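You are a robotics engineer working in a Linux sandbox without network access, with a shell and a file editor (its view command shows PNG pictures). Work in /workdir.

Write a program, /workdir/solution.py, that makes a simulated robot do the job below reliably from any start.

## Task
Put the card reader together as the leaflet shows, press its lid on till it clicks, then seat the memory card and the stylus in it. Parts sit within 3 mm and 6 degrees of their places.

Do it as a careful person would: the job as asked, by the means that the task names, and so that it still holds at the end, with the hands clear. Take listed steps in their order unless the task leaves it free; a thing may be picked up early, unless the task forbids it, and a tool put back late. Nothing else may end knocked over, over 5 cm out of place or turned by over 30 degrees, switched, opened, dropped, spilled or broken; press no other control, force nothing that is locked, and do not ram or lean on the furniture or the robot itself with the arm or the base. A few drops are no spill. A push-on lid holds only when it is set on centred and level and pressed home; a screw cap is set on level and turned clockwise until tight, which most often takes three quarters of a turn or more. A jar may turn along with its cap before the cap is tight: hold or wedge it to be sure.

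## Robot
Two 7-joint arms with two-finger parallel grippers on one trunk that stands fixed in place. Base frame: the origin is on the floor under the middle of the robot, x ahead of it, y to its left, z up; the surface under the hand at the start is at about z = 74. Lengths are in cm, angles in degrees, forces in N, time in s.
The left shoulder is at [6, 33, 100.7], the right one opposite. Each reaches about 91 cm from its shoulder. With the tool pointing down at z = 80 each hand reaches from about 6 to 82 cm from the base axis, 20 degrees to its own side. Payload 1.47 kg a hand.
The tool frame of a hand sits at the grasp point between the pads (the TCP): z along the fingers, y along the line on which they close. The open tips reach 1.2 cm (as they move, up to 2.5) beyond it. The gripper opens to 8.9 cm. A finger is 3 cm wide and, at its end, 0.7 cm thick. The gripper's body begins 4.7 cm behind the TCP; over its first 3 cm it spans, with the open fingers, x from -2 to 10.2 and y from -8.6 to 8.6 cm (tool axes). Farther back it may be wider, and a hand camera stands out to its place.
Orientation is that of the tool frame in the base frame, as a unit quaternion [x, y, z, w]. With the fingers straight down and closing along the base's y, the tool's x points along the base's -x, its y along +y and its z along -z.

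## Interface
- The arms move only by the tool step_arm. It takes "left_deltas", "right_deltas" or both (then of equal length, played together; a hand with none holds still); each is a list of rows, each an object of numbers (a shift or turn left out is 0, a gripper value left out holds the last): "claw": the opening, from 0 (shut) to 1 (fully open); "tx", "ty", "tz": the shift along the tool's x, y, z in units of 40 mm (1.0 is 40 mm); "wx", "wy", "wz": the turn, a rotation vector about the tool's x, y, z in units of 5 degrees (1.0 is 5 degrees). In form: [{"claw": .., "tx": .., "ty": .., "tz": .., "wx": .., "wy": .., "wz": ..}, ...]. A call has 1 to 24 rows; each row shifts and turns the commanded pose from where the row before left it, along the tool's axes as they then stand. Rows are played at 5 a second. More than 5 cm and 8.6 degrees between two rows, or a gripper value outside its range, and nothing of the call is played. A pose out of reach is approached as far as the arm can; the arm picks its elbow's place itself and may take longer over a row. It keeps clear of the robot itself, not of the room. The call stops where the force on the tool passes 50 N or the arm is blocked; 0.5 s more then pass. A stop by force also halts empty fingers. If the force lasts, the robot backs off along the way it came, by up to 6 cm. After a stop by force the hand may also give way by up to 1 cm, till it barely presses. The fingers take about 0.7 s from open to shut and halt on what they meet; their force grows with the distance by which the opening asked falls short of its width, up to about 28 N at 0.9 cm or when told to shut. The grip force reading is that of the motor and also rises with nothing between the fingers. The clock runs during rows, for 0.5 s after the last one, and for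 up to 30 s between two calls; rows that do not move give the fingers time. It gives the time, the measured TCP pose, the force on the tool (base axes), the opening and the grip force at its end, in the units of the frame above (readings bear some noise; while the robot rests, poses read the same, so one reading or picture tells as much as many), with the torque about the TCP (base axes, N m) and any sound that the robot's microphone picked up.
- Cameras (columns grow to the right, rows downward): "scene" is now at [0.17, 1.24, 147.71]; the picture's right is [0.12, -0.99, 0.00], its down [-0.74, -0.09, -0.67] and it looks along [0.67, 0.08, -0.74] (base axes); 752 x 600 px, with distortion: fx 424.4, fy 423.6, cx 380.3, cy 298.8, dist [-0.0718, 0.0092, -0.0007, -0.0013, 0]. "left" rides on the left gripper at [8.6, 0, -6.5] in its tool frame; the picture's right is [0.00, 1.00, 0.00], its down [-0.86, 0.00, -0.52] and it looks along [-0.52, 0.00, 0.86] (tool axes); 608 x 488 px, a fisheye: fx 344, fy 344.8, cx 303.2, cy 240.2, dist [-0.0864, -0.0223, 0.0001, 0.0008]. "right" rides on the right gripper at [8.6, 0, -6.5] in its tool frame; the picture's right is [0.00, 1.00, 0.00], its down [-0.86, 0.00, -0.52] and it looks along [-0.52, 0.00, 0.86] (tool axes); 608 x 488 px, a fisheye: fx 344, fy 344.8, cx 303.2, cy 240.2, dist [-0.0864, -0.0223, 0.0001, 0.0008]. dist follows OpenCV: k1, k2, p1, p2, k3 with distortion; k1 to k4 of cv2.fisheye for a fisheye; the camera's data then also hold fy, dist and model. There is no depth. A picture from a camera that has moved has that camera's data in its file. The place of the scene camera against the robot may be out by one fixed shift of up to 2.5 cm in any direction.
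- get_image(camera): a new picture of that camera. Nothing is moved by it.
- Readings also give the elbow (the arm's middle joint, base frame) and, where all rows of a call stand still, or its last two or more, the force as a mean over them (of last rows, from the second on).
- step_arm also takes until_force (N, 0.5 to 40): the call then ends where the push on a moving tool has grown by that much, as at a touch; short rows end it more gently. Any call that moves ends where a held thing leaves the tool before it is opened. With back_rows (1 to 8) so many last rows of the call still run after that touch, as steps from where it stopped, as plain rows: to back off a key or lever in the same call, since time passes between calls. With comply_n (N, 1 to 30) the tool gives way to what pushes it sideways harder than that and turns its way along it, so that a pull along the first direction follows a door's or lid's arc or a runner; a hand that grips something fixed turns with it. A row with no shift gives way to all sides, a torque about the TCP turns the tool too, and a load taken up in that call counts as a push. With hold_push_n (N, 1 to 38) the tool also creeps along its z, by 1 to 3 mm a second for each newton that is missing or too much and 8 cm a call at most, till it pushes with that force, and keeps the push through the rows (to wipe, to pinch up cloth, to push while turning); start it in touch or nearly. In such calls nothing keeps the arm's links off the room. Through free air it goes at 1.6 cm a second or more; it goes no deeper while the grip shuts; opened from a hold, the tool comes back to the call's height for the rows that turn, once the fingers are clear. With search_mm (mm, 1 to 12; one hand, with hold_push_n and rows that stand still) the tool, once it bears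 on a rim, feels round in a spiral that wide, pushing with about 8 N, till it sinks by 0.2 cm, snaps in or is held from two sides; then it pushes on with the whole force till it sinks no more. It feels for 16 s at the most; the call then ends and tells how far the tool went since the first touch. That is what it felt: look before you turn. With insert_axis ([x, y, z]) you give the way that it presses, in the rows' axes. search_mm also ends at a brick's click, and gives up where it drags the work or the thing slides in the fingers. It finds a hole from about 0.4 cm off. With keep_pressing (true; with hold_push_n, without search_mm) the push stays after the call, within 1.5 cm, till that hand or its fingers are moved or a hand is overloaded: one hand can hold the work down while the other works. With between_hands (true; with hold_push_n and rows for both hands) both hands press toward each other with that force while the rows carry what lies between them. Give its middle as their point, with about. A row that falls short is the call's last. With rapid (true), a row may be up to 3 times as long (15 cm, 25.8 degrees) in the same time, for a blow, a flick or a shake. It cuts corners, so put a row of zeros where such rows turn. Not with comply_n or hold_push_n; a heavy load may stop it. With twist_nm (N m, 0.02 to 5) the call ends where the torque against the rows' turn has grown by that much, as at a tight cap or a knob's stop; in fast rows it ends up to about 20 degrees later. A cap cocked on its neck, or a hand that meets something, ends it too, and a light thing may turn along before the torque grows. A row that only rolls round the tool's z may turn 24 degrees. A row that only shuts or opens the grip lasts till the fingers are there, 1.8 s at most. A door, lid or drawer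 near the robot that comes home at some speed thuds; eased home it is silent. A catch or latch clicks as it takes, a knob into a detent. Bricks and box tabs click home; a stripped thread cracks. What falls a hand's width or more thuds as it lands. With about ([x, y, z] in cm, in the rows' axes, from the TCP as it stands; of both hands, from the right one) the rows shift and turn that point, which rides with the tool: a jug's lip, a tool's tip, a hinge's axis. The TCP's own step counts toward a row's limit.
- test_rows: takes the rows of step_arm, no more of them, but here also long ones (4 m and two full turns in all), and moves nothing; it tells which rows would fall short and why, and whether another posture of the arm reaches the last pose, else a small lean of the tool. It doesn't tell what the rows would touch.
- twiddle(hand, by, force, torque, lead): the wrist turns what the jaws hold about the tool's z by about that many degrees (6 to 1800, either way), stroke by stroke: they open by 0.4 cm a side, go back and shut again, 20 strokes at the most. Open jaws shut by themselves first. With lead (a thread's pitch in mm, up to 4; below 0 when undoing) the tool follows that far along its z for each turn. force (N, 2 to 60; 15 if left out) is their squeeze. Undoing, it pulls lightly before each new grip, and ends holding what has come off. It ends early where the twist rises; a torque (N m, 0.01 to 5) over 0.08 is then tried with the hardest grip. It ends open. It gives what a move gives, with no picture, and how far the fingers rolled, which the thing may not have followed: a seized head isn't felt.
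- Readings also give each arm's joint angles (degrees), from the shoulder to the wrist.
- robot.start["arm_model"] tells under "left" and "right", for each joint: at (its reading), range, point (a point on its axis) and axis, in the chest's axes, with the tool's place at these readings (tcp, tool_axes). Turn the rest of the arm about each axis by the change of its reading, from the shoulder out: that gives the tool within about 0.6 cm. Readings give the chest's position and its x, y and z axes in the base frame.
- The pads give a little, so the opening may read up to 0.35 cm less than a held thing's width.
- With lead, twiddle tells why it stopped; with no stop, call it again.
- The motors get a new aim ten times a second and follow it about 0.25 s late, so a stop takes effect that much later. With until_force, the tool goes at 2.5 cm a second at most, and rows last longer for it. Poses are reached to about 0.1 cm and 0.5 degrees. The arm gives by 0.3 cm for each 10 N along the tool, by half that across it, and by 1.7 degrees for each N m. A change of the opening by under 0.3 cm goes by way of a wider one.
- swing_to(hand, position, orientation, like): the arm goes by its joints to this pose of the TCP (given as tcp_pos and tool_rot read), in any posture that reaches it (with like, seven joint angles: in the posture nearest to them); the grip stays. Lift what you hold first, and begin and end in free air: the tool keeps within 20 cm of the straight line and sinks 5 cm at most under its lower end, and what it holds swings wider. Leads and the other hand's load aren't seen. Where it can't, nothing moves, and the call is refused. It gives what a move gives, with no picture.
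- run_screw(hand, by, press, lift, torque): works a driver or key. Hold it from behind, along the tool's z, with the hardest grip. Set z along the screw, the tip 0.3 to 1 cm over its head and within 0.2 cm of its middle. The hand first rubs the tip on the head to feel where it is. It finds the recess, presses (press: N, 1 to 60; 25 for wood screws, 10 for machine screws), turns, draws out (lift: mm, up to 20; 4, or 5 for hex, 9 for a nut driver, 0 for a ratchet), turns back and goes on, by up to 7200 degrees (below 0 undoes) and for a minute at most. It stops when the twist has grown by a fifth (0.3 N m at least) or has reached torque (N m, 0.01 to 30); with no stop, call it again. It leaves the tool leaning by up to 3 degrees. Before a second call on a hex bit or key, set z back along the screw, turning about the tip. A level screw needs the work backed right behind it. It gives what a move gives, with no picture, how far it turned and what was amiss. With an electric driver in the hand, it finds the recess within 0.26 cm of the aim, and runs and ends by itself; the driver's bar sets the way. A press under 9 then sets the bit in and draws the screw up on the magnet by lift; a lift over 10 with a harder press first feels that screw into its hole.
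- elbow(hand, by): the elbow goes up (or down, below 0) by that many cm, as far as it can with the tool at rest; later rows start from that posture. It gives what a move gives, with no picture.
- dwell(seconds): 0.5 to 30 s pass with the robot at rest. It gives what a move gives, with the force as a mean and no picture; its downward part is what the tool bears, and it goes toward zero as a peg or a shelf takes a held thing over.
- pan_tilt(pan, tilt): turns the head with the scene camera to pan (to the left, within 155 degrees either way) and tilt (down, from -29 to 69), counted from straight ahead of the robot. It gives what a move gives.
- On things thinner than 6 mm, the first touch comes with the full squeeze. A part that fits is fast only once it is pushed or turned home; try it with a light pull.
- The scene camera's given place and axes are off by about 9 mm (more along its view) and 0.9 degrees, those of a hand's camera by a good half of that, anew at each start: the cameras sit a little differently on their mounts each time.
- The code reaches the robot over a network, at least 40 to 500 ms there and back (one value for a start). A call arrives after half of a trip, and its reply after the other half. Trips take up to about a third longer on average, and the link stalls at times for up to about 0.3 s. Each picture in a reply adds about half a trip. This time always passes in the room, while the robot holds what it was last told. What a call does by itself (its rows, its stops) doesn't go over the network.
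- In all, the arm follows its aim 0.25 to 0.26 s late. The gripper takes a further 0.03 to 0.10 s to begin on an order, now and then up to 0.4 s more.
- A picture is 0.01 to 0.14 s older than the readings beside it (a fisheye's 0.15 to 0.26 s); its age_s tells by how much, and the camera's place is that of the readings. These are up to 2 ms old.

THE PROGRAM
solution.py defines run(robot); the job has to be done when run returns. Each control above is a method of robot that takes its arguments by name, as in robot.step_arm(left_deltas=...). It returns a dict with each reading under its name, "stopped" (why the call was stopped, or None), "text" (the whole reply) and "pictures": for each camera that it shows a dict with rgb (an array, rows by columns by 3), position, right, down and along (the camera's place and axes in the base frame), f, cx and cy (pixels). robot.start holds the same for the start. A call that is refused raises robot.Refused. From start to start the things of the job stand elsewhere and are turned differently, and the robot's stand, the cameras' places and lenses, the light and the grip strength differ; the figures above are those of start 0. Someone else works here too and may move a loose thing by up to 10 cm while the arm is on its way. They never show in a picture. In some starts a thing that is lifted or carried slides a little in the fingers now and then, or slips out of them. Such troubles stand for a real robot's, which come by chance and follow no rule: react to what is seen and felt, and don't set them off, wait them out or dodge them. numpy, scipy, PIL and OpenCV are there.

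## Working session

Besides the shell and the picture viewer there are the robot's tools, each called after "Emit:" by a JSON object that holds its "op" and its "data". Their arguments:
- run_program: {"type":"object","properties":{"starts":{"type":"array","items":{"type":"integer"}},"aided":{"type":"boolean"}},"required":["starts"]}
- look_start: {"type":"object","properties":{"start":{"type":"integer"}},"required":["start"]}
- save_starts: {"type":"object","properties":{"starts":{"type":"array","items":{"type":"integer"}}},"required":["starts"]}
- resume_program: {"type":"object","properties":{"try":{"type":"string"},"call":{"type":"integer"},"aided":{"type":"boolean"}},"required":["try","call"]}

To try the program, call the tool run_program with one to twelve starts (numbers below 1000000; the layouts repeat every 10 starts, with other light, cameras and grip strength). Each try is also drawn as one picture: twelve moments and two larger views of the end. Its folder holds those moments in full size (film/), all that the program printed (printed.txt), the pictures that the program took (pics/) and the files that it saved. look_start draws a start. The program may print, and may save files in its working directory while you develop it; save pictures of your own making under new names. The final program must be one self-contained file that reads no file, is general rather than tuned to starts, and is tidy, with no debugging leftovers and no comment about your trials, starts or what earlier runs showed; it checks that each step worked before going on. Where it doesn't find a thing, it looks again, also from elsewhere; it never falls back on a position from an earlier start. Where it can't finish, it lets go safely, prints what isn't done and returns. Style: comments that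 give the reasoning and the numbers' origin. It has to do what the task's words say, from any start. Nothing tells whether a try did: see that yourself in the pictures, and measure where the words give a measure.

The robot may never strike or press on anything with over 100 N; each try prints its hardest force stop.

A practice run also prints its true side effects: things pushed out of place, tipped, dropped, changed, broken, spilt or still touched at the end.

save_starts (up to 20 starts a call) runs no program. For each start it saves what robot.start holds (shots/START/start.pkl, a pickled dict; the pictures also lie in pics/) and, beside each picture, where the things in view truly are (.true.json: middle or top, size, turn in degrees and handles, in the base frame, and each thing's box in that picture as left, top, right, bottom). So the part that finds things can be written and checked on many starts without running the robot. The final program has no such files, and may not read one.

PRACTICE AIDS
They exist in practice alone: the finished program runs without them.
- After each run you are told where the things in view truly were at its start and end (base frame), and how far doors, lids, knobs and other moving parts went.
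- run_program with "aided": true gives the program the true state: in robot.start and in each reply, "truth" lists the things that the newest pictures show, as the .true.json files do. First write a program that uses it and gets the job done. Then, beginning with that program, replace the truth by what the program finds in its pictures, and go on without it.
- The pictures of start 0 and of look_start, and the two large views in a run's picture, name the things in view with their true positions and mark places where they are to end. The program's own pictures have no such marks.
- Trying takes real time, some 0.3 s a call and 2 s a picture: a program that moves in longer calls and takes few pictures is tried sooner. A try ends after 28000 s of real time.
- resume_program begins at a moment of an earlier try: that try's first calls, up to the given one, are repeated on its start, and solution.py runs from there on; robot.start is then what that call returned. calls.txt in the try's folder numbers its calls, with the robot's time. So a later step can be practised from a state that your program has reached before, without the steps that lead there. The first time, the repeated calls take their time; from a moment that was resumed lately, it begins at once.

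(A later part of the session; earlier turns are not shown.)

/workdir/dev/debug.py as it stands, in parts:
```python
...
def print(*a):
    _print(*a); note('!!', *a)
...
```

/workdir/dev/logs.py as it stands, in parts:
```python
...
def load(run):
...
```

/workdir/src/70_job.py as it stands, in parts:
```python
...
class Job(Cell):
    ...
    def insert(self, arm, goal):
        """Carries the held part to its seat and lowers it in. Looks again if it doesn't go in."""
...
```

```bash
cd /workdir; sed -n 200,600p src/70_job.py
```

```text
        arm.load = (name, inverse(views[0].tool) @ held.pose)
        if name == 'lid':  # once it has snapped on, nothing under it can be put right
            self.check_reader(views, [(held.shape, held.pose)])
            if self.still_to_do()[0] != name:
                raise Trouble(f'the {self.still_to_do()[0]} has left its seat')
        # From the camera's idea of the tool's pose to the arm's own, which the moves go by.
        return arm.tcp @ inverse(views[0].tool)

    def target(self, arm):
        """The tool's pose that puts the held part in its seat."""
        name, in_hand = arm.load
        held, seat = arm.tcp @ in_hand, self.seat(name)
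        if name == 'stylus' and abs(heading(seat[:3, :3].T @ held[:3, 0])) > 20:
            seat = pose(seat[:3, 3], rz(heading(held[:3, 0])))  # it is turned once it is in
        return nearest_alike(name, seat, held) @ inverse(in_hand)

    def can_seat(self, arm):
        """Whether the arm reaches, and the fingers have room, with the part held as it now is."""
        tool, relief = raised(self.target(arm), SLIDES_HOME.get(arm.load[0], 0))[None], self.relief()
        points = np.vstack(hand_points(arm.width, arm.width))
        stretch, _, twist, _ = posture(arm.shoulder, tool[0])
        return stretch < 64.4 and abs(twist) < 165 and relief.room(relief.bare, tool, points)[0] > -0.15

    def beside(self, arm, home):
        """A pose like home, but low over the table next to the reader.

        There the part shows against the plain table, and neither it nor the fingers hide
        the reader from the hand's camera.
        """
        name, in_hand = arm.load
        relief, reader = self.relief(), self.things['shell']
        part = apply(home @ in_hand, SHAPES[name].points[::7])
        shifts = np.vstack([grid(13, 13, 1.0) + (TABLE + height - part[:, 2].min()) * UP
                            for height in (1.5, 3, 5)])
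        outside = np.abs(apply(inverse(reader), part + shifts[:, None])[..., :2]) - [4.8, 2.8]
        gap = norm(np.maximum(outside, 0), -1).min(1)
        places = np.array([shifted(home, shift) for shift in shifts])
        eyes = (places @ arm.camera_on_tool)[:, :3, 3]
        cost = strain(arm.shoulder, places) + 0.15 * norm(shifts, 1) + 0.5 * shifts[:, 2]
        for point in (reader[:3, 3], self.seat(name)[:3, 3]):
            cost += (np.degrees(np.arccos(unit(point - eyes) @ home[:3, :3] @ FREE_SIGHT)) / 28) ** 2
        cost += np.where(gap > 0.5, np.maximum(3 - gap, 0), 10)
        order = np.argsort(cost)[:500]
        clear = order[relief.room(relief.wide, places[order], arm.points()) > 1.0]
        return places[clear[0]] if len(clear) else raised(home, 4)

    def insert(self, arm, goal):
        """Carries the held part to its seat and lowers it in. Looks again if it doesn't go in."""
        name = arm.load[0]
        entry = SEATS[name][2]
        home = raised(goal, self.seat(name)[2, 3] - goal[2, 3]) @ inverse(arm.load[1])
        self.park(self.other(arm))
        stand_by = self.beside(arm, home)
        arm.travel(stand_by, self.relief())
        self.watch(arm, home, centre_of(name, stand_by @ arm.load[1]), goal[:3, 3] + entry * UP)
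        for doubt, trust in ((0.08, 1.0), (0.15, 0.3)):  # after a miss, it has likely slid in the fingers
            home = self.sight(arm, trust) @ self.target(arm)
            if not self.can_seat(arm):
                raise Trouble(f'the {name} has slid too far in the fingers')
            arm.travel(raised(home, entry + 0.7), self.relief())
            if self.feel_in(arm, home, entry, doubt):
                break
            self.lift(arm)
            arm.travel(stand_by, self.relief())
        else:
            self.unload(arm)  # it may be held otherwise than it seemed
            self.lost.add(self.landmark())  # or a close look may show what is in the way
            raise Trouble(f'the {name} does not go in')
        if arm.tcp[2, 3] - home[2, 3] > 0.1 and name != 'lid':
            arm.move(raised(arm.aim, home[2, 3] - arm.aim[2, 3] - 0.4), 0.1, until_force=8)

    @staticmethod
    def feel_in(arm, home, entry, doubt):
        """Lowers the part till it touches; while that is on the rim, tries the next likeliest spot.

        The clearances, 0.3 to 0.8 mm, are no wider than the cameras' doubt and the arm's
        scatter. Sliding on the rim under load would drag the reader, so it lifts each time.
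        """
        spots = grid(0.4, 0.4, 0.02)
        chance = np.exp(-0.5 * (norm(spots, 1) / doubt) ** 2)
        for _ in range(8):
            aim = shifted(home, spots[chance.argmax()])
            over = raised(aim, entry + 0.3)
            start = raised(arm.aim, max(over[2, 3] - arm.aim[2, 3], 0))
            arm.play(line(arm.aim, start, 0.3) + line(start, over, 0.2)
                     + line(over, raised(aim, -0.3), 0.1), until_force=TOUCH)
            if not arm.holds():
                raise Trouble(f'the {arm.load[0]} left the fingers')
            off = (arm.tcp - home)[:3, 3]
            if off[2] < entry - 0.3:
                return True
            chance *= 1 - 0.8 * np.exp(-0.5 * (norm((spots - off)[:, :2], 1) / 0.06) ** 2)
        return False

    def turn_in_seat(self, arm):
        """Turns the stylus in its sleeve, the way round that keeps the last joint off its stop."""
        name, in_hand = arm.load
        held = arm.tcp @ in_hand
        turn = wrap(heading(self.seat(name)[:3, 0]) - heading(held[:3, 0]))
        if abs(arm.twist + turn) > 180:
            turn -= 360 * np.sign(turn)
        angles = np.linspace(0, turn, int(abs(turn) / 6) + 2)
        arm.play([pose(held[:3, 3], rz(a) @ held[:3, :3]) @ inverse(in_hand) for a in np.r_[angles, turn]])

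    def inspect(self, name, arm):
        """Looks with both cameras whether a part, let go of, is in its seat and the rest still are."""
        views = self.both_views(arm)
        if name == 'lid':
            return self.inspect_lid(views)
        hosts = self.reader_guesses(name, views, [(SHAPES[name], self.things[name])])
        others = scene_of(self.standing(name))
        seat = nearest_alike(name, self.seat(name), self.things[name])
        shifts = np.vstack([raised(np.eye(4), z)[:3, 3] + grid(0.3, 0.3, 0.1)
                            for z in np.arange(-0.3, 1.0, 0.1)])
        start = best_pose(views, SHAPES[name], [self.things[name], seat], shifts, others, 1.5, 0.05)[1]
        part = Guess(SHAPES[name], start, [0.3, 0.3, 0.3, 6, 6, 8])
        fit([part, *hosts.values()], views, (6, 4, 2, 1.5), scene_of(self.standing(name, *hosts)),
            [views[1].mount])
        self.things[name] = right_way_round(name, part.pose, views, others)
        if part.agreement < SEEN:
            self.lost.add(name)
        self.adopt_reader(hosts)
        self.check_reader(views)
        return name not in self.lost and self.in_seat(name)

    def check_reader(self, views, in_hand=()):
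        for view in views:
            view.hand = view.hand + list(in_hand)
        for name in list(self.seated):
            self.check(name, views)

    def inspect_lid(self, views):
        seat, others = self.seat('lid'), scene_of(self.standing('lid', *self.seated))
        start = best_pose(views, SHAPES['lid'], [seat], grid(0.8, 0.8, 0.08), others, 1.5, 0.05)[1]
        lid = Guess(SHAPES['lid'], start, [0.3, 0.3, 0.3, 4, 4, 4])
        fit([lid], views, (6, 4, 2, 1.5), others, [views[1].mount])
        self.things['lid'] = lid.pose
        if lid.agreement < SEEN:
            self.lost.add('lid')
        return 'lid' not in self.lost and self.lid_is_on()

    def lid_is_on(self):
        """Level and at its height, the lid lies round the shell's rim, and tells where the reader is."""
        lid, (_, high, tilt, _) = self.things['lid'], self.misfit('lid')
        if abs(high) > 0.3 or tilt > 3:
            return False
        self.things['lid'] = self.seat('lid')
        self.move_reader('lid', lid)
        self.things['lid'] = lid
        return True

    def press_lid(self, arm):
        """Presses on the lid with the tips of both fingers, one over each long wall, till it clicks."""
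        opening = 3.6  # the light pipe passes between the tips
        top = self.things['lid'] @ pose([0, 0, 2.4 + tip_depth(opening)])
        tools = np.array([pose(top[:3, 3], attitude(heading(top[:3, 0]) + a)) for a in (0, 180)])
        tool = tools[(strain(arm.shoulder, tools) + norm(tools - arm.aim, (1, 2))).argmin()]
        self.watch(arm, tool, self.things['lid'][:3, 3] + UP)
        arm.travel(raised(tool, 1.0), self.relief(), opening)
        arm.move(raised(tool, -1.0), 0.1, until_force=TOUCH)
        for force in (22, 36):  # the catches take between 10 and 20 N
            arm.play([arm.aim] * 12, hold_push_n=force)
            if self.clicked():
                break
        # The fingers spread under the load, and a call ends where they spring back.
        for _ in range(3):
            if not arm.move(raised(tool, 4), 0.4):
                break
        arm.play([arm.aim] * 3, FULL_OPENING)
        self.things['lid'], self.pressed = self.seat('lid'), True

    def set_down(self, arm, goal):
        """Puts the held part on the table, and sees how it has come to rest."""
        name = arm.load[0]
        self.park(self.other(arm))
        arm.travel(raised(goal @ inverse(arm.load[1]), 1.5), self.relief())
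        views, others = [arm.look()], scene_of(self.standing())
        held = self.held_guess(arm, views, others)
        fit([held], views, (4, 2, 1.5), others)
        if held.agreement > SEEN:
            arm.load = (name, inverse(views[0].tool) @ held.pose)
        tool = nearest_alike(name, goal, arm.tcp @ arm.load[1]) @ inverse(arm.load[1])
        arm.play(line(arm.aim, raised(tool, 1), 0.4, 3) + line(raised(tool, 1), raised(tool, -1), 0.15),
                 until_force=TOUCH)
        self.release(arm)
        guess = measure(name, self.things[name], [arm.look()], self.things, (8, 4, 2, 1.5))
        self.things[name] = guess.pose
        if guess.agreement < SEEN:
            self.lost.add(name)

    def unload(self, arm):
        """Puts what a hand holds on a free spot, in the way of resting that is easiest to reach."""
        name, in_hand = arm.load
        spot = self.spare_spot(name)
        goals = np.array([rest @ turn for rest in rests_at(name, spot) for turn in SYMMETRIES[name]])
        costs = hand_costs([arm], goals @ inverse(in_hand), arm.width, self.relief(), False)[0]
        as_held = resting(name, (arm.tcp @ in_hand)[:3, :3], spot)
        self.set_down(arm, goals[costs.argmin()] if np.isfinite(costs.min()) else as_held)

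    def goals(self, name):
        """Where a part is to go, with an added cost for poses that need one more move."""
        if name == 'shell':
            spot = self.free_spot(WORK_SPOT, 12, name)
            return [(pose(spot, rz(yaw)), 0) for yaw in (0, 180)]
        if SEATS[name][0] not in self.seated:  # its seat is still to come: about there
            return [(pose([*WORK_SPOT, TABLE + 0.5]), 0)]
        if name == 'stylus' and not self.only_turned(name):
            return [(self.seat(name) @ pose(rot=rz(yaw)), 3 * bool(yaw)) for yaw in range(0, 360, 30)]
        short = [(raised(self.seat(name), SLIDES_HOME[name]), 2)] if name in SLIDES_HOME else []
        return [(self.seat(name), 0)] + short

    def only_turned(self, name):
        return name == 'stylus' and (np.abs(self.misfit(name)[:3]) < [0.3, 0.3, 9]).all()

    def spare_spot(self, name):
        """A free spot for a part to wait on, beside the place of the work."""
        work = self.things['shell'][:2, 3] if self.seated else self.free_spot(WORK_SPOT, 12, 'shell')
        side = 1 if centre_of(name, self.things[name])[1] > work[1] else -1
        return self.free_spot(work[:2] + [2, 17 * side], 9, name)

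    def plan(self, name, direct=True, without=()):
        return plan(name, self.things[name], self.goals(name), self.spare_spot(name), self.arms,
                    self.relief(name, *without), self.failed, direct)

    def neighbours(self, name, within):
        """The parts that lie this near to a part, seen from above; the nearest first."""
        def points(part):
            return apply(self.things[part], SHAPES[part].points[::4])[:, :2]

        outline = cv2.convexHull(points(name).astype(np.float32))
        gaps = {part: min(-cv2.pointPolygonTest(outline, tuple(q), True) for q in points(part))
                for part in SEATS if part in self.things and part != name}
        return sorted((part for part in gaps if gaps[part] < within), key=gaps.get)

    def removable(self, name):
        """Loose, or seated with nothing in it or over it."""
        hosts = [SEATS[part][0] for part in self.seated[1:]]
        return name not in self.seated or name not in hosts + ['lid'] and not self.covered(name)

    def put_aside(self, name, move):
        self.pick(name, move)
        self.lift(move.arm)
        self.set_down(move.arm, move.goal)

    def make_room(self, name, direct):
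        """Takes away the part that keeps the fingers from a part or from its seat."""
        near = dict.fromkeys(self.neighbours(name, 6) + self.neighbours('shell', 4) * direct)
        near = sorted((part for part in near if part != name and self.removable(part)),
                      key=lambda part: part in self.seated)
        # One that alone makes the difference, or else the first of several that do.
        for parts in [[part] for part in near] + [near] * (len(near) > 1):
            if self.plan(name, direct, parts):
                for part in parts:
                    move = self.plan(part, direct=False)
                    if move:
                        return self.put_aside(part, move)
        return self.drag(name)

    def drag(self, name):
        """Draws a part that the fingers can't get round into the open, with their shut tips on its top."""
        self.lost.add(name)  # whatever comes of it, it needs a close look
        p, relief, points = self.things[name], self.relief(name), SHAPES[name].points
        top = apply(p, points)
        top = top[top[:, 2] > top[:, 2].max() - 0.15].mean(0)
        tools = []
        for yaw, lean in itertools.product(range(0, 360, 30), grid(30, 30, 15)):
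            tips = hand_points(0, 0)[0] @ attitude(yaw, lean).T
            tools.append(pose(top - tips[tips[:, 2] < tips[:, 2].min() + 0.01].mean(0), attitude(yaw, lean)))
        options = []
        for bearing in range(0, 360, 30):
            way = np.array([pose(cm * rz(bearing)[0]) for cm in range(7)])
            if relief.room(relief.bare, way[1:] @ p, points).min() > -0.2:
                costs = sum(hand_costs(self.arms, step @ tools, 0, relief, False) for step in way[::2])
                k, t = np.unravel_index(costs.argmin(), costs.shape)
                end = apply(way[-1], [top])
                gain = min(self.room_round(end, name)[0], 7) - 0.3 * norm(end[0, :2] - WORK_SPOT)
                gain -= 8 * (name in ROUND) * abs(np.cross(p[:3, 2], rz(bearing)[0])[2])  # it would roll off
                options.append((costs.min() / 4 - gain, self.arms[k], tools[t], way[-1]))
        cost, arm, tool, shift = min(options, key=lambda option: option[0], default=[np.inf] * 4)
        if not np.isfinite(cost):
            raise Trouble(f'there is no way to get hold of the {name}')
        self.park(self.other(arm))
        arm.travel(raised(tool, 1.5), self.relief(), 0)
        arm.move(raised(tool, -0.5), 0.1, until_force=TOUCH)
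        arm.move(shift @ arm.aim, 0.3, hold_push_n=4)
        arm.move(raised(arm.aim, 4), 0.4)
        self.things[name] = shift @ p

    def finish(self, name, arm):
        """With a part let go of at its seat: presses it home if it is the lid, and checks it."""
        if name == 'lid':
            self.press_lid(arm)
        # Short of its catches the lid stands 1 to 2 mm high.
        if self.inspect(name, arm) and (name != 'lid' or self.clicked() or self.misfit(name)[1] < 0.05):
            self.seated.append(name)

    def deliver(self, arm, goal):
        """Takes a held part to its seat."""
        name = arm.load[0]
        if self.only_turned(name):
            self.turn_in_seat(arm)
            self.watch(arm, arm.aim, centre_of(name, self.things[name]))
        else:
            self.insert(arm, goal)
        self.release(arm)
        self.finish(name, arm)

    def carry_out(self, name, move):
        if name == 'shell' or not move.final:
            self.put_aside(name, move)
            if move.final and name not in self.lost:
                self.seated.append(name)
            return
        turning = self.only_turned(name)
        self.pick(name, move)
        if not turning:
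            self.lift(move.arm)
        self.deliver(move.arm, move.goal)

    def advance(self, name):
        """Makes the next move toward getting a part into its place."""
        # Any lost part may be in the way; one that has been sought in vain waits till its turn.
        for part in (self.landmark(), name, *(part for part in STEPS if not self.vain_searches[part])):
            if part in self.lost:
                return self.search(part)
        for arm in self.arms:
            if arm.load and arm.load[0] == name != 'shell' and self.can_seat(arm):
                return self.deliver(arm, self.target(arm) @ arm.load[1])
            if arm.load:
                return self.unload(arm)
        # A part that slipped out over its seat may have dropped right into it.
        if name == 'lid' and (self.clicked() or not self.pressed) and self.lid_is_on():
            arm = min(self.arms, key=lambda arm: -arm.sign * self.things[name][1, 3])
            self.park(self.other(arm))
            return self.finish(name, arm)
        if name not in ('shell', 'lid') and self.in_seat(name):
            return self.seated.append(name)
        strays = [part for part in self.neighbours('shell', 0.1) if part not in self.seated + [name]]
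        name = (strays + [name])[0]
        move = self.plan(name, direct=not strays)
        return self.carry_out(name, move) if move else self.make_room(name, not strays)

    def recover(self):
        """After trouble: notes what the hands still hold, and lifts them out of the work."""
        for arm in self.arms:
            arm.play([arm.aim] * 2)
            if arm.load and not arm.holds():
                name, in_hand = arm.load
                self.things[name] = resting(name, RESTS[name][0], (arm.tcp @ in_hand)[:2, 3])
                self.lost.add(name)
                arm.load = None
            arm.move(raised(arm.aim, np.clip(TABLE + 12 - arm.aim[2, 3], 0, 4)), 0.4)
            if arm.load:
                self.things[arm.load[0]] = arm.tcp @ arm.load[1]

    def still_to_do(self):
        return [name for name in STEPS if name not in self.seated]

    def work(self):
        """Takes the steps in their order; gives up where one of them keeps going wrong."""
        self.survey()
        tries = dict.fromkeys(STEPS, 0)
        while self.still_to_do():
            name = self.still_to_do()[0]
            tries[name] += 1
            if tries[name] > MOST_TRIES or max(self.vain_searches.values(), default=0) > 1:
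                return
            try:
                self.advance(name)
            except (Trouble, self.robot.Refused) as trouble:
                print(f'{name}: {trouble}')
                self.recover()

    def withdraw(self):
        """Puts down what is still held, and takes both hands clear."""
        for arm in self.arms:
            if arm.load:
                self.unload(arm)
        for arm in self.arms:
            self.park(arm)


def run(robot):
    job = Job(robot)
    for stage in (job.work, job.withdraw):
        try:
            stage()
        except (Trouble, robot.Refused) as trouble:
            print(trouble)
            job.recover()
    missing = job.still_to_do()
    print('Not in place: ' + ', '.join(missing) if missing else 'The card reader is put together.')
```

```bash
cd /workdir; cat dev/debug.py; grep -v '^\[2[0-9]\]    ' runs/024_start79/notes.txt | cut -c1-170 | grep -n -i -E 'lid|snap|click' | tail -40
```

```text
# ======================= development only =======================
import pickle, traceback, time
np.set_printoptions(precision=2, suppress=True, linewidth=170)
LOG, JOB, _print = [], [], print
OUT = open('notes.txt', 'w')
def note(*a):
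    s = ' '.join(str(x) for x in a); LOG.append(('note', s)); OUT.write('[%d] %s\n' % (JOB[0].robot.n if JOB else 0, s)); OUT.flush()
def print(*a):
    _print(*a); note('!!', *a)
def pstr(p): return '%s y%.1f t%.1f' % (p[:3, 3], heading(p[:3, 0]), angle_between(p[:3, 2], UP))
def dstr(a, b):
    d = inverse(a) @ b
    return 'mm%s deg%s' % (np.round(10 * d[:3, 3], 1), np.round(turn_vector(d[:3, :3]), 1))
class Tap:
    def __init__(s, robot): s.r = robot; s.start = robot.start; s.Refused = robot.Refused; s.n = 0; s.truth = {}
    def __getattr__(s, k):
        f = getattr(s.r, k)
        def call(**kw):
            r = f(**kw); s.n += 1
            for t in r.get('truth') or []: s.truth[t['name']] = t
            LOG.append(('call', s.n, k, {a: (b if not a.endswith('deltas') else len(b)) for a, b in kw.items()}, {a: b for a, b in r.items() if a != 'pictures'}))
            odd = [l for l in r['text'].split('\n') if ('out of reach' in l or not l.startswith(('time_s', 'left', 'right', 'chest', 'head pan', 'stopped', 'age_s'))) and l.strip()]
            if k in ('elbow', 'swing_to'): note('   ', k, kw['hand'], r[kw['hand'] + '_joint angles'])
            if odd and k != 'get_image': note('   TEXT', odd)
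            opt = {a: b for a, b in kw.items() if a in ('until_force', 'hold_push_n', 'search_mm')}
            if r.get('stopped') or 'hold_push_n' in opt:
                side = 'left' if 'left_deltas' in kw else 'right'
                note('   stop', opt, np.array(r[side + '_tcp_pos']), 'F', r[side + '_wrist_force'], 'w', r[side + '_grip_width'], (r.get('stopped') or '').split(';')[0].replace('the force on the tool changed by as much as was asked', 'touch'))
            return r
        return call
_look = Arm.look
def look(s):
    v = _look(s); v.n = s.robot.n; v.side = s.side
    pic = dict(rgb=cv2.imencode('.png', v.rgb)[1], given=v.given, tool=v.tool, error=v.mount.error, focal=v.focal, middle=v.middle, dist=v.dist, n=v.n, side=v.side,
               hand=[(float(np.abs(s.corners[:, 1]).max()), p) for s, p in v.hand[::2]])
    LOG.append(('view', pic, {k: p.copy() for k, p in JOB[0].things.items()}, s.load, list(JOB[0].seated), set(JOB[0].lost)))
    return v
Arm.look = look
def dump(): pickle.dump(LOG, open('log.pkl', 'wb'))
def watch(cls, name, before=None, after=None):
    f = getattr(cls, name)
    def g(s, *a, **k):
        if before: before(s, *a, **k)
        t = time.process_time(); r = f(s, *a, **k); s.dt = time.process_time() - t
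        if after: after(s, r, *a, **k)
        return r
    setattr(cls, name, g)
def truth(s, n):
    t = next((t for k, t in s.robot.truth.items() if n in k), None)
    return t and 'TRUE %s y%s t%s' % (t['centre'], t['yaw'], t.get('tilt'))
def _things(s):
    note('things', '; '.join('%s %s' % (n, pstr(p)) for n, p in s.things.items() if n in STEPS))
    note('   lost', s.lost, 'cpu %.0f' % s.dt)
watch(Job, 'survey', None, lambda s, r: (_things(s), note('mounts', *[np.r_[a.mount.error[:3, 3], turn_vector(a.mount.error[:3, :3])] for a in s.arms])))
watch(Job, 'advance', lambda s, n: note('== advance', n, 'lost', s.lost, 't %.0f' % s.arms[0].reply['time_s']))
watch(Job, 'search', lambda s, n: note('search', n), lambda s, r, n: note('  found', pstr(s.things[n]), centre_of(n, s.things[n]), truth(s, n), 'cpu %.0f' % s.dt))
watch(Job, 'plan', None, lambda s, r, n, direct=True, without=(): note('plan', n, without or '', None if r is None else (r.arm.side, 'w%.2f' % r.width, 'cost %.1f' % r.cost, 'final' * r.final, 'tilt %.0f->%.0f' % (angle_between((r.start @ r.grasp)[:3, 2], -UP), angle_between((r.goal @ r.grasp)[:3, 2], -UP)), 'goal ' + pstr(r.goal)), 'cpu %.0f' % s.dt))
watch(Job, 'pick', None, lambda s, r, n, m: note('picked', n, pstr(s.things[n]), 'w %.2f' % m.arm.opening, 'vs plan', dstr(inverse(m.grasp), m.arm.load[1])))
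def _pre_sight(s, arm, *a): s.was = (arm.load[1].copy(), s.things['shell'].copy())
watch(Job, 'sight', _pre_sight, lambda s, r, arm, *a: note(' sight held', dstr(s.was[0], arm.load[1]), 'reader', dstr(s.was[1], s.things['shell']), 'home', (r @ s.target(arm))[:3, 3]))
watch(Job, 'insert', None, lambda s, r, arm, g: note(' inserted at', arm.tcp[:3, 3]))
watch(Job, 'set_down', None, lambda s, r, arm, g: note('set down; goal', pstr(g), 'lost', s.lost))
watch(Job, 'inspect', None, lambda s, r, n, arm: note('inspect', n, r, np.array(s.misfit(n)), 'lost', s.lost, 'seated', s.seated))
watch(Job, 'press_lid', None, lambda s, r, arm: note('pressed lid', arm.clicks))
watch(Job, 'beside', None, lambda s, r, arm, home: note(' beside', (inverse(home) @ r)[:3, 3], 'cpu %.1f' % s.dt))
watch(Job, 'watch', None, lambda s, r, h, tool, pt, *more: note(' watcher', s.other(h).aim[:3, 3] - pt, 'tool y', tool[:3, 1], 'twist %.0f %.0f' % (h.twist, s.other(h).twist)))
watch(Job, 'make_room', lambda s, n, d: note('make room', n, d))
watch(Job, 'unload', lambda s, arm: note('unload'))
_fit = fit
def fit(guesses, views, *a, **k):
    r = _fit(guesses, views, *a, **k)
    import sys
    who = sys._getframe(1).f_code.co_name
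    if who in ('sight', 'inspect', 'inspect_lid', 'set_down'):
        names = {id(v): k for k, v in SHAPES.items()}
        note('  fit', who, ' '.join('%s %.2f/%d' % (names[id(g.shape)], g.agreement, g.in_sight) for g in guesses))
    return r
_init = Job.__init__
def _new(s, robot): JOB.append(s); _init(s, robot)
Job.__init__ = _new
_run = run
def run(robot):
    t = time.time()
    try: (globals().get('experiment') or _run)(Tap(robot))
    except Exception: print(traceback.format_exc())
    finally: _print('calls', JOB[0].robot.n, 'real %.0f' % (time.time() - t), 'cpu %.0f' % time.process_time()); dump()
3:[22] things lid [63.12 13.21 74.  ] y-13.9 t0.0; battery [46.96 22.02 74.  ] y-30.4 t0.0; board [49.56  5.57 74.  ] y15.4 t0.0; button [ 62.94 -19.92  74.  ] y17.5 t0.0; 
136:[349] == advance lid lost set() t 880
137:[349] plan lid  ('left', 'w5.60', 'cost 3.2', 'final', 'tilt 0->0', 'goal [41.91 -8.06 74.59] y0.3 t0.0') cpu 1
138:[360] picked lid [63.13 13.18 73.98] y-13.9 t0.0 w 5.63 vs plan mm[-0.   0.  -0.4] deg[-0.  0.  0.]
141:[366]   fit sight lid 0.70/809 board 0.83/284 shell 0.70/381
145:[369]    TEXT ['heard: snap']
150:[380] pressed lid 1
151:[382]   fit inspect_lid lid 0.70/1146
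152:[382] inspect lid True [0.   0.07 0.05 0.  ] lost set() seated ['shell', 'board', 'battery', 'sleeve', 'button', 'pipe']
176:[448]   fit sight card 0.62/363 lid 0.74/806
181:[456]   fit inspect card 0.69/207 lid 0.88/986
182:[456] inspect card False [  0.04  -0.1  178.67   1.29] lost set() seated ['shell', 'board', 'battery', 'sleeve', 'button', 'pipe', 'lid']
213:[544]   fit sight card 0.72/342 lid 0.83/706
220:[553]   fit inspect card 0.81/218 lid 0.85/876
221:[553] inspect card True [ 0.12 -0.13  1.1   1.25] lost set() seated ['shell', 'board', 'battery', 'sleeve', 'button', 'pipe', 'lid']
236:[595]   fit sight stylus 0.82/352 lid 0.86/866
240:[603]   fit inspect stylus 0.89/368 lid 0.85/858
241:[603] inspect stylus False [  0.08  -0.1    0.67 179.41] lost set() seated ['shell', 'board', 'battery', 'sleeve', 'button', 'pipe', 'lid', 'card']
248:[627]   fit inspect stylus 0.75/335 lid 0.81/860
249:[627] inspect stylus True [ 0.1  -0.11  0.73  0.48] lost set() seated ['shell', 'board', 'battery', 'sleeve', 'button', 'pipe', 'lid', 'card']
```

```bash
cd /workdir; cat dev/logs.py; python - <<'E'
import sys
sys.path.insert(0,'dev')
from logs import *
V,C=load('024_start79')
print(len(V),len(C)); print(type(C[0]), C[0] if not isinstance(C[0],dict) else list(C[0].keys()))
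print(V[-1].truth)
E
```

```text
from tools import *
def load(run):
    L=pickle.load(open(f'/workdir/runs/{run}/log.pkl','rb'));V={};C={};last=None
    class Lazy(dict):
        def __getitem__(s,n):
            e=dict.__getitem__(s,n)
            if isinstance(e,View): return e
            d=e[1];g=d['given']
            v=View(dict(rgb=cv2.imdecode(d['rgb'],1),right=g[:3,0],down=g[:3,1],along=g[:3,2],position=g[:3,3],f=d['focal'][0],fy=d['focal'][1],cx=d['middle'][0],cy=d['middle'][1],dist=d['dist'],model='fisheye'),Mount(d['error']))
            v.tool=d['tool'];v.side=d['side'];v.n=d['n'];v.things=e[2];v.load=e[3];v.hand=[]
            if len(e)>4: v.seated,v.lost=e[4],e[5]
            for y,p in d['hand']:
                o=round(2*(y-1.42),2);v.hand+=[(finger_shape(o),p),(knuckle_shape(o),p)]
            v.truth={NAMES.get(t['name'],t['name']):t for t in C[n][4].get('truth') or []}
            s[n]=v;return v
    V=Lazy()
    for e in L:
        if e[0]=='view': dict.__setitem__(V,e[1]['n'],e)
        elif e[0]=='call': C[e[1]]=e
    return V,C
def raw(v): return np.ascontiguousarray(v.rgb[::-1,::-1,::-1])
def tcp_of(c,side): r=c[4];return pose(r[side+'_tcp_pos'],Rotation.from_quat(r[side+'_tool_rot']).as_matrix())
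def dstr(a, b):
    d = inverse(a) @ b
    return 'mm%s deg%s' % (np.round(10 * d[:3, 3], 1), np.round(turn_vector(d[:3, :3]), 1))
def label(im,t): cv2.putText(im,str(t),(4,16),0,.55,(0,0,255),2);return im
164 631Traceback (most recent call last):
  File "<stdin>", line 5, in <module>
KeyError: 0
```

```bash
cd /workdir; python - <<'E'
import sys
sys.path.insert(0,'dev')
from logs import *
for run in ['024_start73','024_start76','024_start78','024_start79']:
    V,C=load(run)
    print('=====',run)
    last={}
    for n in sorted(C):
        for t in C[n][4].get('truth') or []:
            k=t['name']
            if any(w in k for w in ('lid','battery','shell','memory card','cell')) and 'holder' not in k:
                s=(tuple(t['centre']),t['yaw'],t.get('tilt'))
                last.setdefault(k,[])
                if not last[k] or last[k][-1][1]!=s: last[k].append((n,s))
    for k,v in last.items():
        print(k); 
        for e in v[-7:]: print('    ',e)
E
```

```text
===== 024_start73
reader shell
     (241, ((45.1, -7.5, 74.6), 0.0, 0))
     (242, ((44.9, -7.3, 74.6), 0.0, 0))
     (370, ((45.0, -7.3, 74.6), 0.0, 0))
     (375, ((45.0, -7.4, 74.6), 0.0, 0))
     (429, ((45.1, -7.4, 74.6), 0.0, 0))
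     (476, ((45.0, -7.2, 74.6), 2.0, 0))
     (477, ((45.0, -7.1, 74.6), 2.0, 0))
battery pack
     (206, ((47.9, -8.1, 75.2), 0.0, 0))
     (241, ((48.0, -8.3, 75.2), 0.0, 0))
     (242, ((47.8, -8.1, 75.2), 0.0, 0))
     (370, ((47.9, -8.1, 75.2), 0.0, 0))
     (386, ((47.9, -8.2, 75.2), 0.0, 0))
     (476, ((47.8, -7.9, 75.2), 2.0, 0))
     (477, ((47.9, -7.8, 75.2), 2.0, 0))
memory card
     (422, ((47.1, -23.8, 77.2), 0.0, 0))
     (423, ((36.4, -6.1, 76.8), 0.0, 0))
     (428, ((43.5, -6.3, 79.2), 0.0, 1))
     (429, ((43.5, -6.2, 76.9), 0.0, 1))
     (430, ((43.5, -6.2, 76.6), 0.0, 1))
     (431, ((43.5, -6.2, 76.6), 0.0, 0))
     (476, ((43.4, -6.0, 76.6), 2.0, 0))
reader lid
     (241, ((45.1, -7.5, 75.8), 0.0, 0))
     (242, ((44.9, -7.3, 75.8), 0.0, 0))
     (370, ((45.0, -7.3, 75.8), 0.0, 0))
     (375, ((45.0, -7.4, 75.8), 0.0, 0))
     (429, ((45.1, -7.4, 75.8), 0.0, 0))
     (476, ((45.0, -7.2, 75.8), 2.0, 0))
     (477, ((45.0, -7.1, 75.8), 2.0, 0))
===== 024_start76
reader shell
     (327, ((46.4, -2.1, 74.6), 2.0, 0))
     (351, ((46.4, -2.0, 74.6), 1.0, 0))
     (352, ((46.5, -2.1, 74.6), 2.0, 0))
     (354, ((46.5, -2.3, 74.6), 4.0, 0))
     (370, ((46.5, -2.2, 74.6), 3.0, 0))
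     (372, ((46.4, -2.1, 74.6), 2.0, 0))
     (380, ((46.5, -2.1, 74.6), 2.0, 0))
battery pack
     (327, ((49.3, -2.8, 75.2), 1.0, 0))
     (352, ((49.4, -2.8, 75.2), 1.0, 0))
     (354, ((49.4, -2.9, 75.2), 3.0, 0))
     (370, ((49.4, -2.9, 75.2), 2.0, 0))
     (371, ((49.4, -2.8, 75.2), 2.0, 0))
     (372, ((49.3, -2.8, 75.2), 2.0, 0))
     (379, ((49.4, -2.8, 75.2), 2.0, 0))
memory card
     (374, ((48.1, 3.8, 77.0), 4.0, 0))
     (375, ((48.0, 3.7, 77.0), 3.0, 1))
     (378, ((44.9, -0.9, 79.2), 2.0, 0))
     (379, ((44.9, -1.0, 78.5), 2.0, 0))
     (380, ((44.8, -1.0, 76.7), 2.0, 1))
     (381, ((44.8, -1.0, 76.6), 2.0, 1))
     (382, ((44.8, -1.0, 76.6), 3.0, 0))
reader lid
     (327, ((46.4, -2.1, 75.8), 2.0, 0))
     (351, ((46.4, -2.0, 75.8), 1.0, 0))
     (352, ((46.5, -2.1, 75.8), 2.0, 0))
     (354, ((46.5, -2.3, 75.8), 4.0, 0))
     (370, ((46.5, -2.2, 75.8), 3.0, 0))
     (372, ((46.4, -2.1, 75.8), 2.0, 0))
     (380, ((46.5, -2.1, 75.8), 2.0, 0))
===== 024_start78
reader shell
     (308, ((44.2, -2.0, 74.6), 1.0, 0))
     (309, ((44.5, -1.6, 74.6), 2.0, 0))
     (310, ((44.2, -1.6, 74.6), 2.0, 0))
     (335, ((44.2, -1.7, 74.6), 2.0, 0))
     (371, ((44.3, -1.7, 74.6), 2.0, 0))
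     (390, ((44.6, -1.7, 74.6), 1.0, 0))
     (391, ((44.7, -1.8, 74.6), 0.0, 0))
battery pack
     (309, ((47.4, -2.3, 75.2), 2.0, 0))
     (310, ((47.1, -2.3, 75.2), 2.0, 0))
     (335, ((47.1, -2.4, 75.2), 2.0, 0))
     (371, ((47.3, -2.4, 75.2), 2.0, 0))
     (390, ((47.5, -2.4, 75.2), 1.0, 0))
     (391, ((47.6, -2.6, 75.2), 0.0, 0))
     (392, ((47.5, -2.6, 75.2), 0.0, 0))
memory card
     (334, ((42.7, -0.4, 78.6), 1.0, 0))
     (335, ((42.6, -0.6, 76.6), 2.0, 1))
     (336, ((42.6, -0.5, 76.6), 2.0, 1))
     (337, ((42.6, -0.6, 76.6), 2.0, 0))
     (371, ((42.8, -0.5, 76.6), 1.0, 0))
     (390, ((43.1, -0.5, 76.6), 1.0, 0))
     (391, ((43.1, -0.6, 76.6), 0.0, 0))
reader lid
     (308, ((44.1, -2.0, 75.9), 2.0, 0))
     (309, ((44.5, -1.6, 75.8), 2.0, 0))
     (310, ((44.2, -1.6, 75.8), 2.0, 0))
     (335, ((44.2, -1.7, 75.8), 2.0, 0))
     (371, ((44.3, -1.7, 75.8), 2.0, 0))
     (390, ((44.6, -1.7, 75.8), 1.0, 0))
     (391, ((44.7, -1.8, 75.8), 0.0, 0))
===== 024_start79
reader shell
     (344, ((41.9, -8.0, 74.6), 0.0, 0))
     (368, ((41.9, -7.9, 74.6), 0.0, 0))
     (377, ((42.1, -8.2, 74.6), 0.0, 0))
     (513, ((42.2, -8.3, 74.6), 0.0, 0))
     (514, ((42.1, -8.5, 74.6), 0.0, 0))
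     (547, ((42.1, -8.6, 74.6), 0.0, 0))
     (619, ((42.2, -8.7, 74.6), -1.0, 0))
battery pack
     (368, ((44.9, -8.7, 75.2), 0.0, 0))
     (377, ((45.1, -9.0, 75.2), 0.0, 0))
     (378, ((45.0, -9.0, 75.2), 0.0, 0))
     (513, ((45.1, -9.1, 75.2), 0.0, 0))
     (514, ((45.0, -9.3, 75.2), 0.0, 0))
     (548, ((45.1, -9.3, 75.2), 0.0, 0))
     (619, ((45.1, -9.5, 75.2), -1.0, 0))
memory card
     (541, ((36.6, -2.3, 77.1), 1.0, 1))
     (545, ((40.5, -7.4, 79.5), 0.0, 0))
     (546, ((40.6, -7.4, 79.5), 0.0, 0))
     (547, ((40.5, -7.3, 77.5), 0.0, 0))
     (548, ((40.6, -7.3, 77.5), 0.0, 0))
     (549, ((40.5, -7.3, 76.6), 0.0, 0))
     (619, ((40.6, -7.4, 76.6), -1.0, 0))
reader lid
     (513, ((42.2, -8.3, 75.9), 0.0, 0))
     (514, ((42.1, -8.5, 75.9), 0.0, 0))
     (547, ((42.1, -8.6, 75.9), 0.0, 0))
     (548, ((42.2, -8.6, 75.9), 0.0, 0))
     (549, ((42.1, -8.6, 75.9), 0.0, 0))
     (598, ((42.2, -8.6, 75.9), 0.0, 0))
     (619, ((42.2, -8.7, 75.9), -1.0, 0))
```

```bash
cd /workdir; grep -v '^\[2[0-9]\]    ' runs/024_start79/notes.txt | cut -c1-170 | sed -n 1,135p
```

```text
[2]     swing_to left [-25.8, -2.9, -2.9, 119.2, -0.2, 63.6, -86.7]
[4]     swing_to right [-26.4, -2.8, -2.3, 119.1, -0.3, 63.8, -86.7]
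[22] things lid [63.12 13.21 74.  ] y-13.9 t0.0; battery [46.96 22.02 74.  ] y-30.4 t0.0; board [49.56  5.57 74.  ] y15.4 t0.0; button [ 62.94 -19.92  74.  ] y17.5 t0.0; 
[22] mounts [-0.08 -0.14 -0.07 -0.25  0.64  0.13] [-0.11  0.25 -0.43 -0.05  1.    0.02]
[22] == advance shell lost set() t 42
[22] plan stylus  ('right', 'w6.90', 'cost 14.6', '', 'tilt 23->45', 'goal [42.99 14.73 75.  ] y-60.0 t90.0') cpu 10
[28] !! shell: the stylus lies differently from what was thought
[32] == advance shell lost set() t 98
[32] plan stylus  ('left', 'w6.90', 'cost 14.7', '', 'tilt 53->15', 'goal [38.27 15.99 75.  ] y-150.0 t90.0') cpu 6
[34]     swing_to right [-26.5, -2.9, -2.1, 119.2, -0.2, 63.7, -86.3]
[44] picked stylus [63.16  1.47 76.96] y51.8 t101.7 w 6.94 vs plan mm[0.4 0.2 0.1] deg[ 0. -0.  0.]
[48]   fit set_down stylus 0.65/255
[49]    stop {'until_force': 3.0} [40.55 13.28 76.91] F [0.5, 0.0, 0.2] w 6.94 stopped in row 12 (left hand): touch
[53] set down; goal [38.27 15.99 75.  ] y-150.0 t90.0 lost set()
[53] == advance shell lost set() t 155
[53] plan shell  ('left', 'w5.00', 'cost 3.7', 'final', 'tilt 0->0', 'goal [42. -8. 74.] y0.0 t0.0') cpu 1
[62] picked shell [61.79  1.49 74.  ] y-84.2 t0.0 w 5.10 vs plan mm[ 0.  -0.  -0.9] deg[0. 0. 0.]
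[65]    stop {} [46.59 -5.84 78.62] F [0.0, 0.0, -1.4] w 0.0 stopped in row 7 (left hand): the held thing left the tool
[65] !! shell: the left arm did not arrive: stopped in row 7 (left hand): the held thing left the tool; the commanded pose is now the measured one
[69] == advance shell lost {'shell'} t 188
[69] search shell
[76]   found [49.25 -4.75 74.01] y98.5 t0.0 [49.25 -4.75 74.66] TRUE [49.2, -4.7, 74.6] y99.0 t0 cpu 7
[76] == advance shell lost set() t 198
[76] plan shell  ('left', 'w5.00', 'cost 3.7', 'final', 'tilt 0->0', 'goal [42. -8. 74.] y0.0 t0.0') cpu 0
[85]    stop {'until_force': 4.0} [49.37 -4.71 77.33] F [-0.4, 1.3, 0.1] w 5.66 stopped in row 9 (left hand): touch
[85] !! shell: the fingers met something on their way to the shell
[89] == advance shell lost {'shell'} t 238
[89] search shell
[91]     elbow left [-10.9, 18.4, 36.7, 121.8, 10.4, 35.9, -74.4]
[91]    TEXT ['left hand out of reach, approached as far as the arm can: row 1']
[97]   found [43.33 -3.61 74.  ] y98.6 t0.0 [43.33 -3.61 74.65] TRUE [43.3, -3.6, 74.6] y99.0 t0 cpu 6
[97] == advance shell lost set() t 250
[97] plan shell  ('left', 'w5.00', 'cost 3.8', 'final', 'tilt 0->0', 'goal [42. -8. 74.] y0.0 t0.0') cpu 0
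[107] picked shell [43.31 -3.63 74.01] y98.6 t0.0 w 5.05 vs plan mm[ 0.  -0.  -0.5] deg[0. 0. 0.]
[110]   fit set_down shell 0.64/449
[111]    stop {'until_force': 3.0} [42.09 -8.02 76.93] F [0.0, -0.5, 1.4] w 5.05 stopped in row 12 (left hand): touch
[115] set down; goal [42. -8. 74.] y0.0 t0.0 lost set()
[115] == advance board lost set() t 302
[115] plan board  ('left', 'w0.78', 'cost 4.1', 'final', 'tilt 0->0', 'goal [40.71 -8.02 74.7 ] y-0.3 t0.0') cpu 1
[126] picked board [49.58  5.54 73.99] y15.3 t0.0 w 0.79 vs plan mm[0.  0.  0.3] deg[0. 0. 0.]
[127]  beside [-0.96  8.   -0.8 ] cpu 0.3
[130]  watcher [ 4.18 -9.73 11.2 ] tool y [-0. -1.  0.] twist 69 -48
[132]   fit sight board 0.78/959 shell 0.76/773
[132]  sight held mm[-0.6  0.3 -0.1] deg[-0.1 -0.3 -0.1] reader mm[ 0.3 -0.5 -0.2] deg[ 0.1 -0.  -0.1] home [39.29 -6.82 78.12]
[134]    stop {'until_force': 3.0} [39.38 -6.83 78.12] F [-0.2, -0.1, -0.5] w 0.79 stopped in row 16 (left hand): touch
[134]  inserted at [39.38 -6.83 78.12]
[139]   fit inspect board 0.75/985 shell 0.66/689
[139] inspect board True [0.03 0.02 0.47 0.21] lost set() seated ['shell']
[139] == advance battery lost set() t 358
[139] plan battery  ('left', 'w2.80', 'cost 4.4', 'final', 'tilt 15->15', 'goal [45.11 -8.89 74.29] y-0.0 t0.0') cpu 5
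[151] picked battery [46.97 21.99 74.  ] y-30.0 t0.0 w 2.79 vs plan mm[0.  0.  0.5] deg[-0.  0.  0.]
[152]  beside [ 5.48 -1.   -2.72] cpu 0.2
[155]  watcher [ -6.68 -14.23  10.93] tool y [-0. -1. -0.] twist 44 -69
[157]   fit sight battery 0.81/220 board 0.72/898 shell 0.62/559
[157]  sight held mm[-0.8  0.3  0.4] deg[ 0.  -0.3  0.2] reader mm[ 0.1 -0.2 -0.2] deg[-0.1 -0.  -0.4] home [45.95 -8.88 78.19]
[159]    stop {'until_force': 3.0} [45.96 -8.86 78.26] F [-0.9, -0.4, -0.7] w 2.79 stopped in row 15 (left hand): touch
[159]  inserted at [45.96 -8.86 78.26]
[164]   fit inspect battery 0.92/212 board 0.68/880 shell 0.58/637
[164] inspect battery False [  0.01   0.01   1.19 179.98] lost set() seated ['shell', 'board']
[164] == advance battery lost set() t 418
[164] plan battery  ('left', 'w2.80', 'cost 4.1', 'final', 'tilt 1->0', 'goal [45.14 -8.93 74.29] y-0.1 t0.0') cpu 1
[177] picked battery [45.11 -8.92 74.37] y179.9 t2.2 w 2.80 vs plan mm[-0.   0.   0.4] deg[ 0. -0. -0.]
[178]  beside [-2.99  6.   -1.21] cpu 0.3
[181]  watcher [ 14.7 -10.2  13.2] tool y [-0. -1.  0.] twist 64 -35
[183]   fit sight battery 0.82/227 board 0.73/798 shell 0.63/631
[183]  sight held mm[ 0.5  0.2 -0.9] deg[-0.4 -0.2 -0.7] reader mm[-0.5  0.1 -0.3] deg[ 0.   0.  -0.1] home [44.95 -8.87 78.13]
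[185]    stop {'until_force': 3.0} [44.97 -8.94 78.61] F [-0.3, -1.1, -0.1] w 2.8 stopped in row 12 (left hand): touch
[186]    stop {'until_force': 3.0} [44.92 -8.73 78.2 ] F [-0.2, 1.0, -0.1] w 2.8 stopped in row 15 (left hand): touch
[186]  inserted at [44.92 -8.73 78.2 ]
[191]   fit inspect battery 0.93/231 board 0.63/819 shell 0.54/665
[191] inspect battery True [0.04 0.04 2.5  1.1 ] lost set() seated ['shell', 'board']
[191] == advance sleeve lost set() t 487
[191] plan sleeve  ('right', 'w1.10', 'cost 5.7', 'final', 'tilt 0->0', 'goal [45.06 -6.52 74.26] y-179.3 t0.0') cpu 4
[200]    stop {'until_force': 4.0} [ 63.84 -13.31  79.22] F [-0.5, -1.0, 1.0] w 1.82 stopped in row 9 (right hand): touch
[200] !! sleeve: the fingers met something on their way to the sleeve
[204] == advance sleeve lost {'sleeve'} t 518
[204] search sleeve
[210]   found [ 64.21 -13.44  74.  ] y-12.1 t0.0 [ 64.21 -13.44  75.4 ] TRUE [64.2, -13.4, 75.4] y127.0 t0 cpu 3
[210] == advance sleeve lost set() t 518
[210] plan sleeve  ('right', 'w1.10', 'cost 5.1', 'final', 'tilt 0->0', 'goal [45.07 -6.49 74.26] y-179.2 t0.0') cpu 4
[221] picked sleeve [ 64.24 -13.38  74.  ] y62.9 t0.0 w 1.06 vs plan mm[ 0. -0.  0.] deg[0. 0. 0.]
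[222]  beside [-2.93 -5.04 -1.24] cpu 0.4
[225]  watcher [ 6.41 15.57 13.01] tool y [ 0.01 -1.    0.  ] twist -42 63
[227]   fit sight sleeve 0.62/182 board 0.76/543 shell 0.55/608
[227]  sight held mm[ 0.3 -0.1  0.8] deg[ 0.1 -0.1  0. ] reader mm[-1.2 -0.1  0. ] deg[-0.   0.  -0.2] home [44.89 -6.52 78.88]
[229]    stop {'until_force': 3.0} [44.95 -6.5  79.4 ] F [-0.5, -0.2, -0.1] w 1.06 stopped in row 10 (right hand): touch
[230]    stop {'until_force': 3.0} [44.86 -6.52 78.94] F [0.7, 0.1, 0.4] w 1.06 stopped in row 15 (right hand): touch
[230]  inserted at [44.86 -6.52 78.94]
[235]   fit inspect sleeve 0.79/269 board 0.68/799 shell 0.57/616
[235] inspect sleeve True [ 0.04 -0.07  0.57  0.  ] lost set() seated ['shell', 'board', 'battery']
[235] == advance button lost set() t 578
[235] plan button  ('right', 'w1.28', 'cost 5.2', 'final', 'tilt 0->0', 'goal [39.39 -8.88 75.27] y90.2 t0.0') cpu 4
[248] picked button [ 62.94 -19.91  74.  ] y179.0 t0.0 w 1.29 vs plan mm[-0.  -0.   0.2] deg[0. 0. 0.]
[249]  beside [-7.   -1.02 -0.23] cpu 0.3
[251]  watcher [ 9.63  6.54 11.38] tool y [-1. -0.  0.] twist -129 54
[253]   fit sight button 0.47/224 board 0.65/705
[253]  sight held mm[-0.  -0.4 -0. ] deg[-0.  -0.1 -0. ] reader mm[0.2 0.6 0. ] deg[ 0.  -0.   0.5] home [39.32 -9.18 78.85]
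[255]    stop {'until_force': 3.0} [39.3  -9.16 78.91] F [0.2, -0.2, 0.0] w 1.29 stopped in row 15 (right hand): touch
[255]  inserted at [39.3  -9.16 78.91]
[260]   fit inspect button 0.78/324 board 0.69/646
[260] inspect button True [0.02 0.09 1.05 0.  ] lost set() seated ['shell', 'board', 'battery', 'sleeve']
[260] == advance pipe lost set() t 642
[260] plan pipe  ('left', 'w0.98', 'cost 5.7', 'final', 'tilt 0->0', 'goal [41.46 -8.87 74.87] y0.5 t0.0') cpu 4
[262]     swing_to right [-26.0, -3.0, -2.6, 119.3, -0.3, 63.5, -86.5]
[273] picked pipe [67.39  4.11 74.  ] y151.5 t0.0 w 1.00 vs plan mm[-0.  -0.   0.1] deg[0. 0. 0.]
[274]  beside [-9.   -0.08 -0.63] cpu 0.3
[275]    stop {} [59.81 -1.57 79.83] F [0.1, 0.2, 0.1] w 0.0 stopped in row 12 (left hand): the held thing left the tool
[275] !! pipe: the left arm did not arrive: stopped in row 12 (left hand): the held thing left the tool; the commanded pose is now the measured one
[279] == advance pipe lost {'pipe'} t 702
[279] search pipe
[286]   found [66.2   0.66 74.5 ] y144.8 t90.0 [65.02  0.86 74.5 ] TRUE [65.0, 0.9, 74.5] y-100.0 t90 cpu 6
[286] == advance pipe lost set() t 713
[286] plan pipe  ('right', 'w2.40', 'cost 21.9', '', 'tilt 0->0', 'goal [48.4   5.04 74.49] y-150.0 t90.0') cpu 7
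[297] picked pipe [66.24  0.78 74.5 ] y80.1 t90.0 w 2.39 vs plan mm[-0.  0. -0.] deg[ 0.  0. -0.]
[300]   fit set_down pipe 0.92/95
[301]    stop {'until_force': 3.0} [49.14  4.04 76.88] F [0.4, 0.0, 0.3] w 2.39 stopped in row 11 (right hand): touch
[305] set down; goal [48.4   5.04 74.49] y-150.0 t90.0 lost set()
[305] == advance pipe lost set() t 713
[305] plan pipe  ('right', 'w0.98', 'cost 16.8', '', 'tilt 60->30', 'goal [49.  4. 74.] y120.0 t0.0') cpu 6
[314] picked pipe [48.82  5.22 74.49] y-57.8 t90.0 w 1.00 vs plan mm[-0.5  0.   0. ] deg[-0. -0. -0.]
[318]   fit set_down pipe 0.54/133
[319]    stop {'until_force': 3.0} [50.26  1.91 77.4 ] F [0.0, 0.0, -0.3] w 1.0 stopped in row 12 (right hand): touch
[323] set down; goal [49.  4. 74.] y120.0 t0.0 lost set()
[323] == advance pipe lost set() t 713
[323] plan pipe  ('left', 'w0.98', 'cost 5.7', 'final', 'tilt 0->0', 'goal [41.4  -8.99 74.87] y-179.6 t0.0') cpu 3
[325]     swing_to right [-27.7, -2.8, -1.1, 119.1, 0.0, 63.8, -86.7]
[336] picked pipe [49.21  3.64 74.  ] y150.7 t0.0 w 0.99 vs plan mm[ 0. -0. -0.] deg[0. 0. 0.]
[337]  beside [-8.   -0.06 -0.63] cpu 0.2
[340]  watcher [  4.   -14.21  11.1 ] tool y [ 0.01 -1.   -0.  ] twist 70 -55
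[342]   fit sight pipe 0.73/179 board 0.68/779
[342]  sight held mm[-0.6 -0.7  0.5] deg[-0.2 -0.1 -0. ] reader mm[ 0.8 -0.5 -0. ] deg[-0.   0.  -0.1] home [41.71 -8.98 78.97]
[344]    stop {'until_force': 3.0} [41.67 -8.93 78.97] F [-0.6, -0.5, 0.7] w 0.99 stopped in row 17 (left hand): touch
[344]  inserted at [41.67 -8.93 78.97]
[349]   fit inspect pipe 0.73/242 board 0.59/673
[349] inspect pipe True [0.07 0.08 0.97 0.  ] lost set() seated ['shell', 'board', 'battery', 'sleeve', 'button']
```

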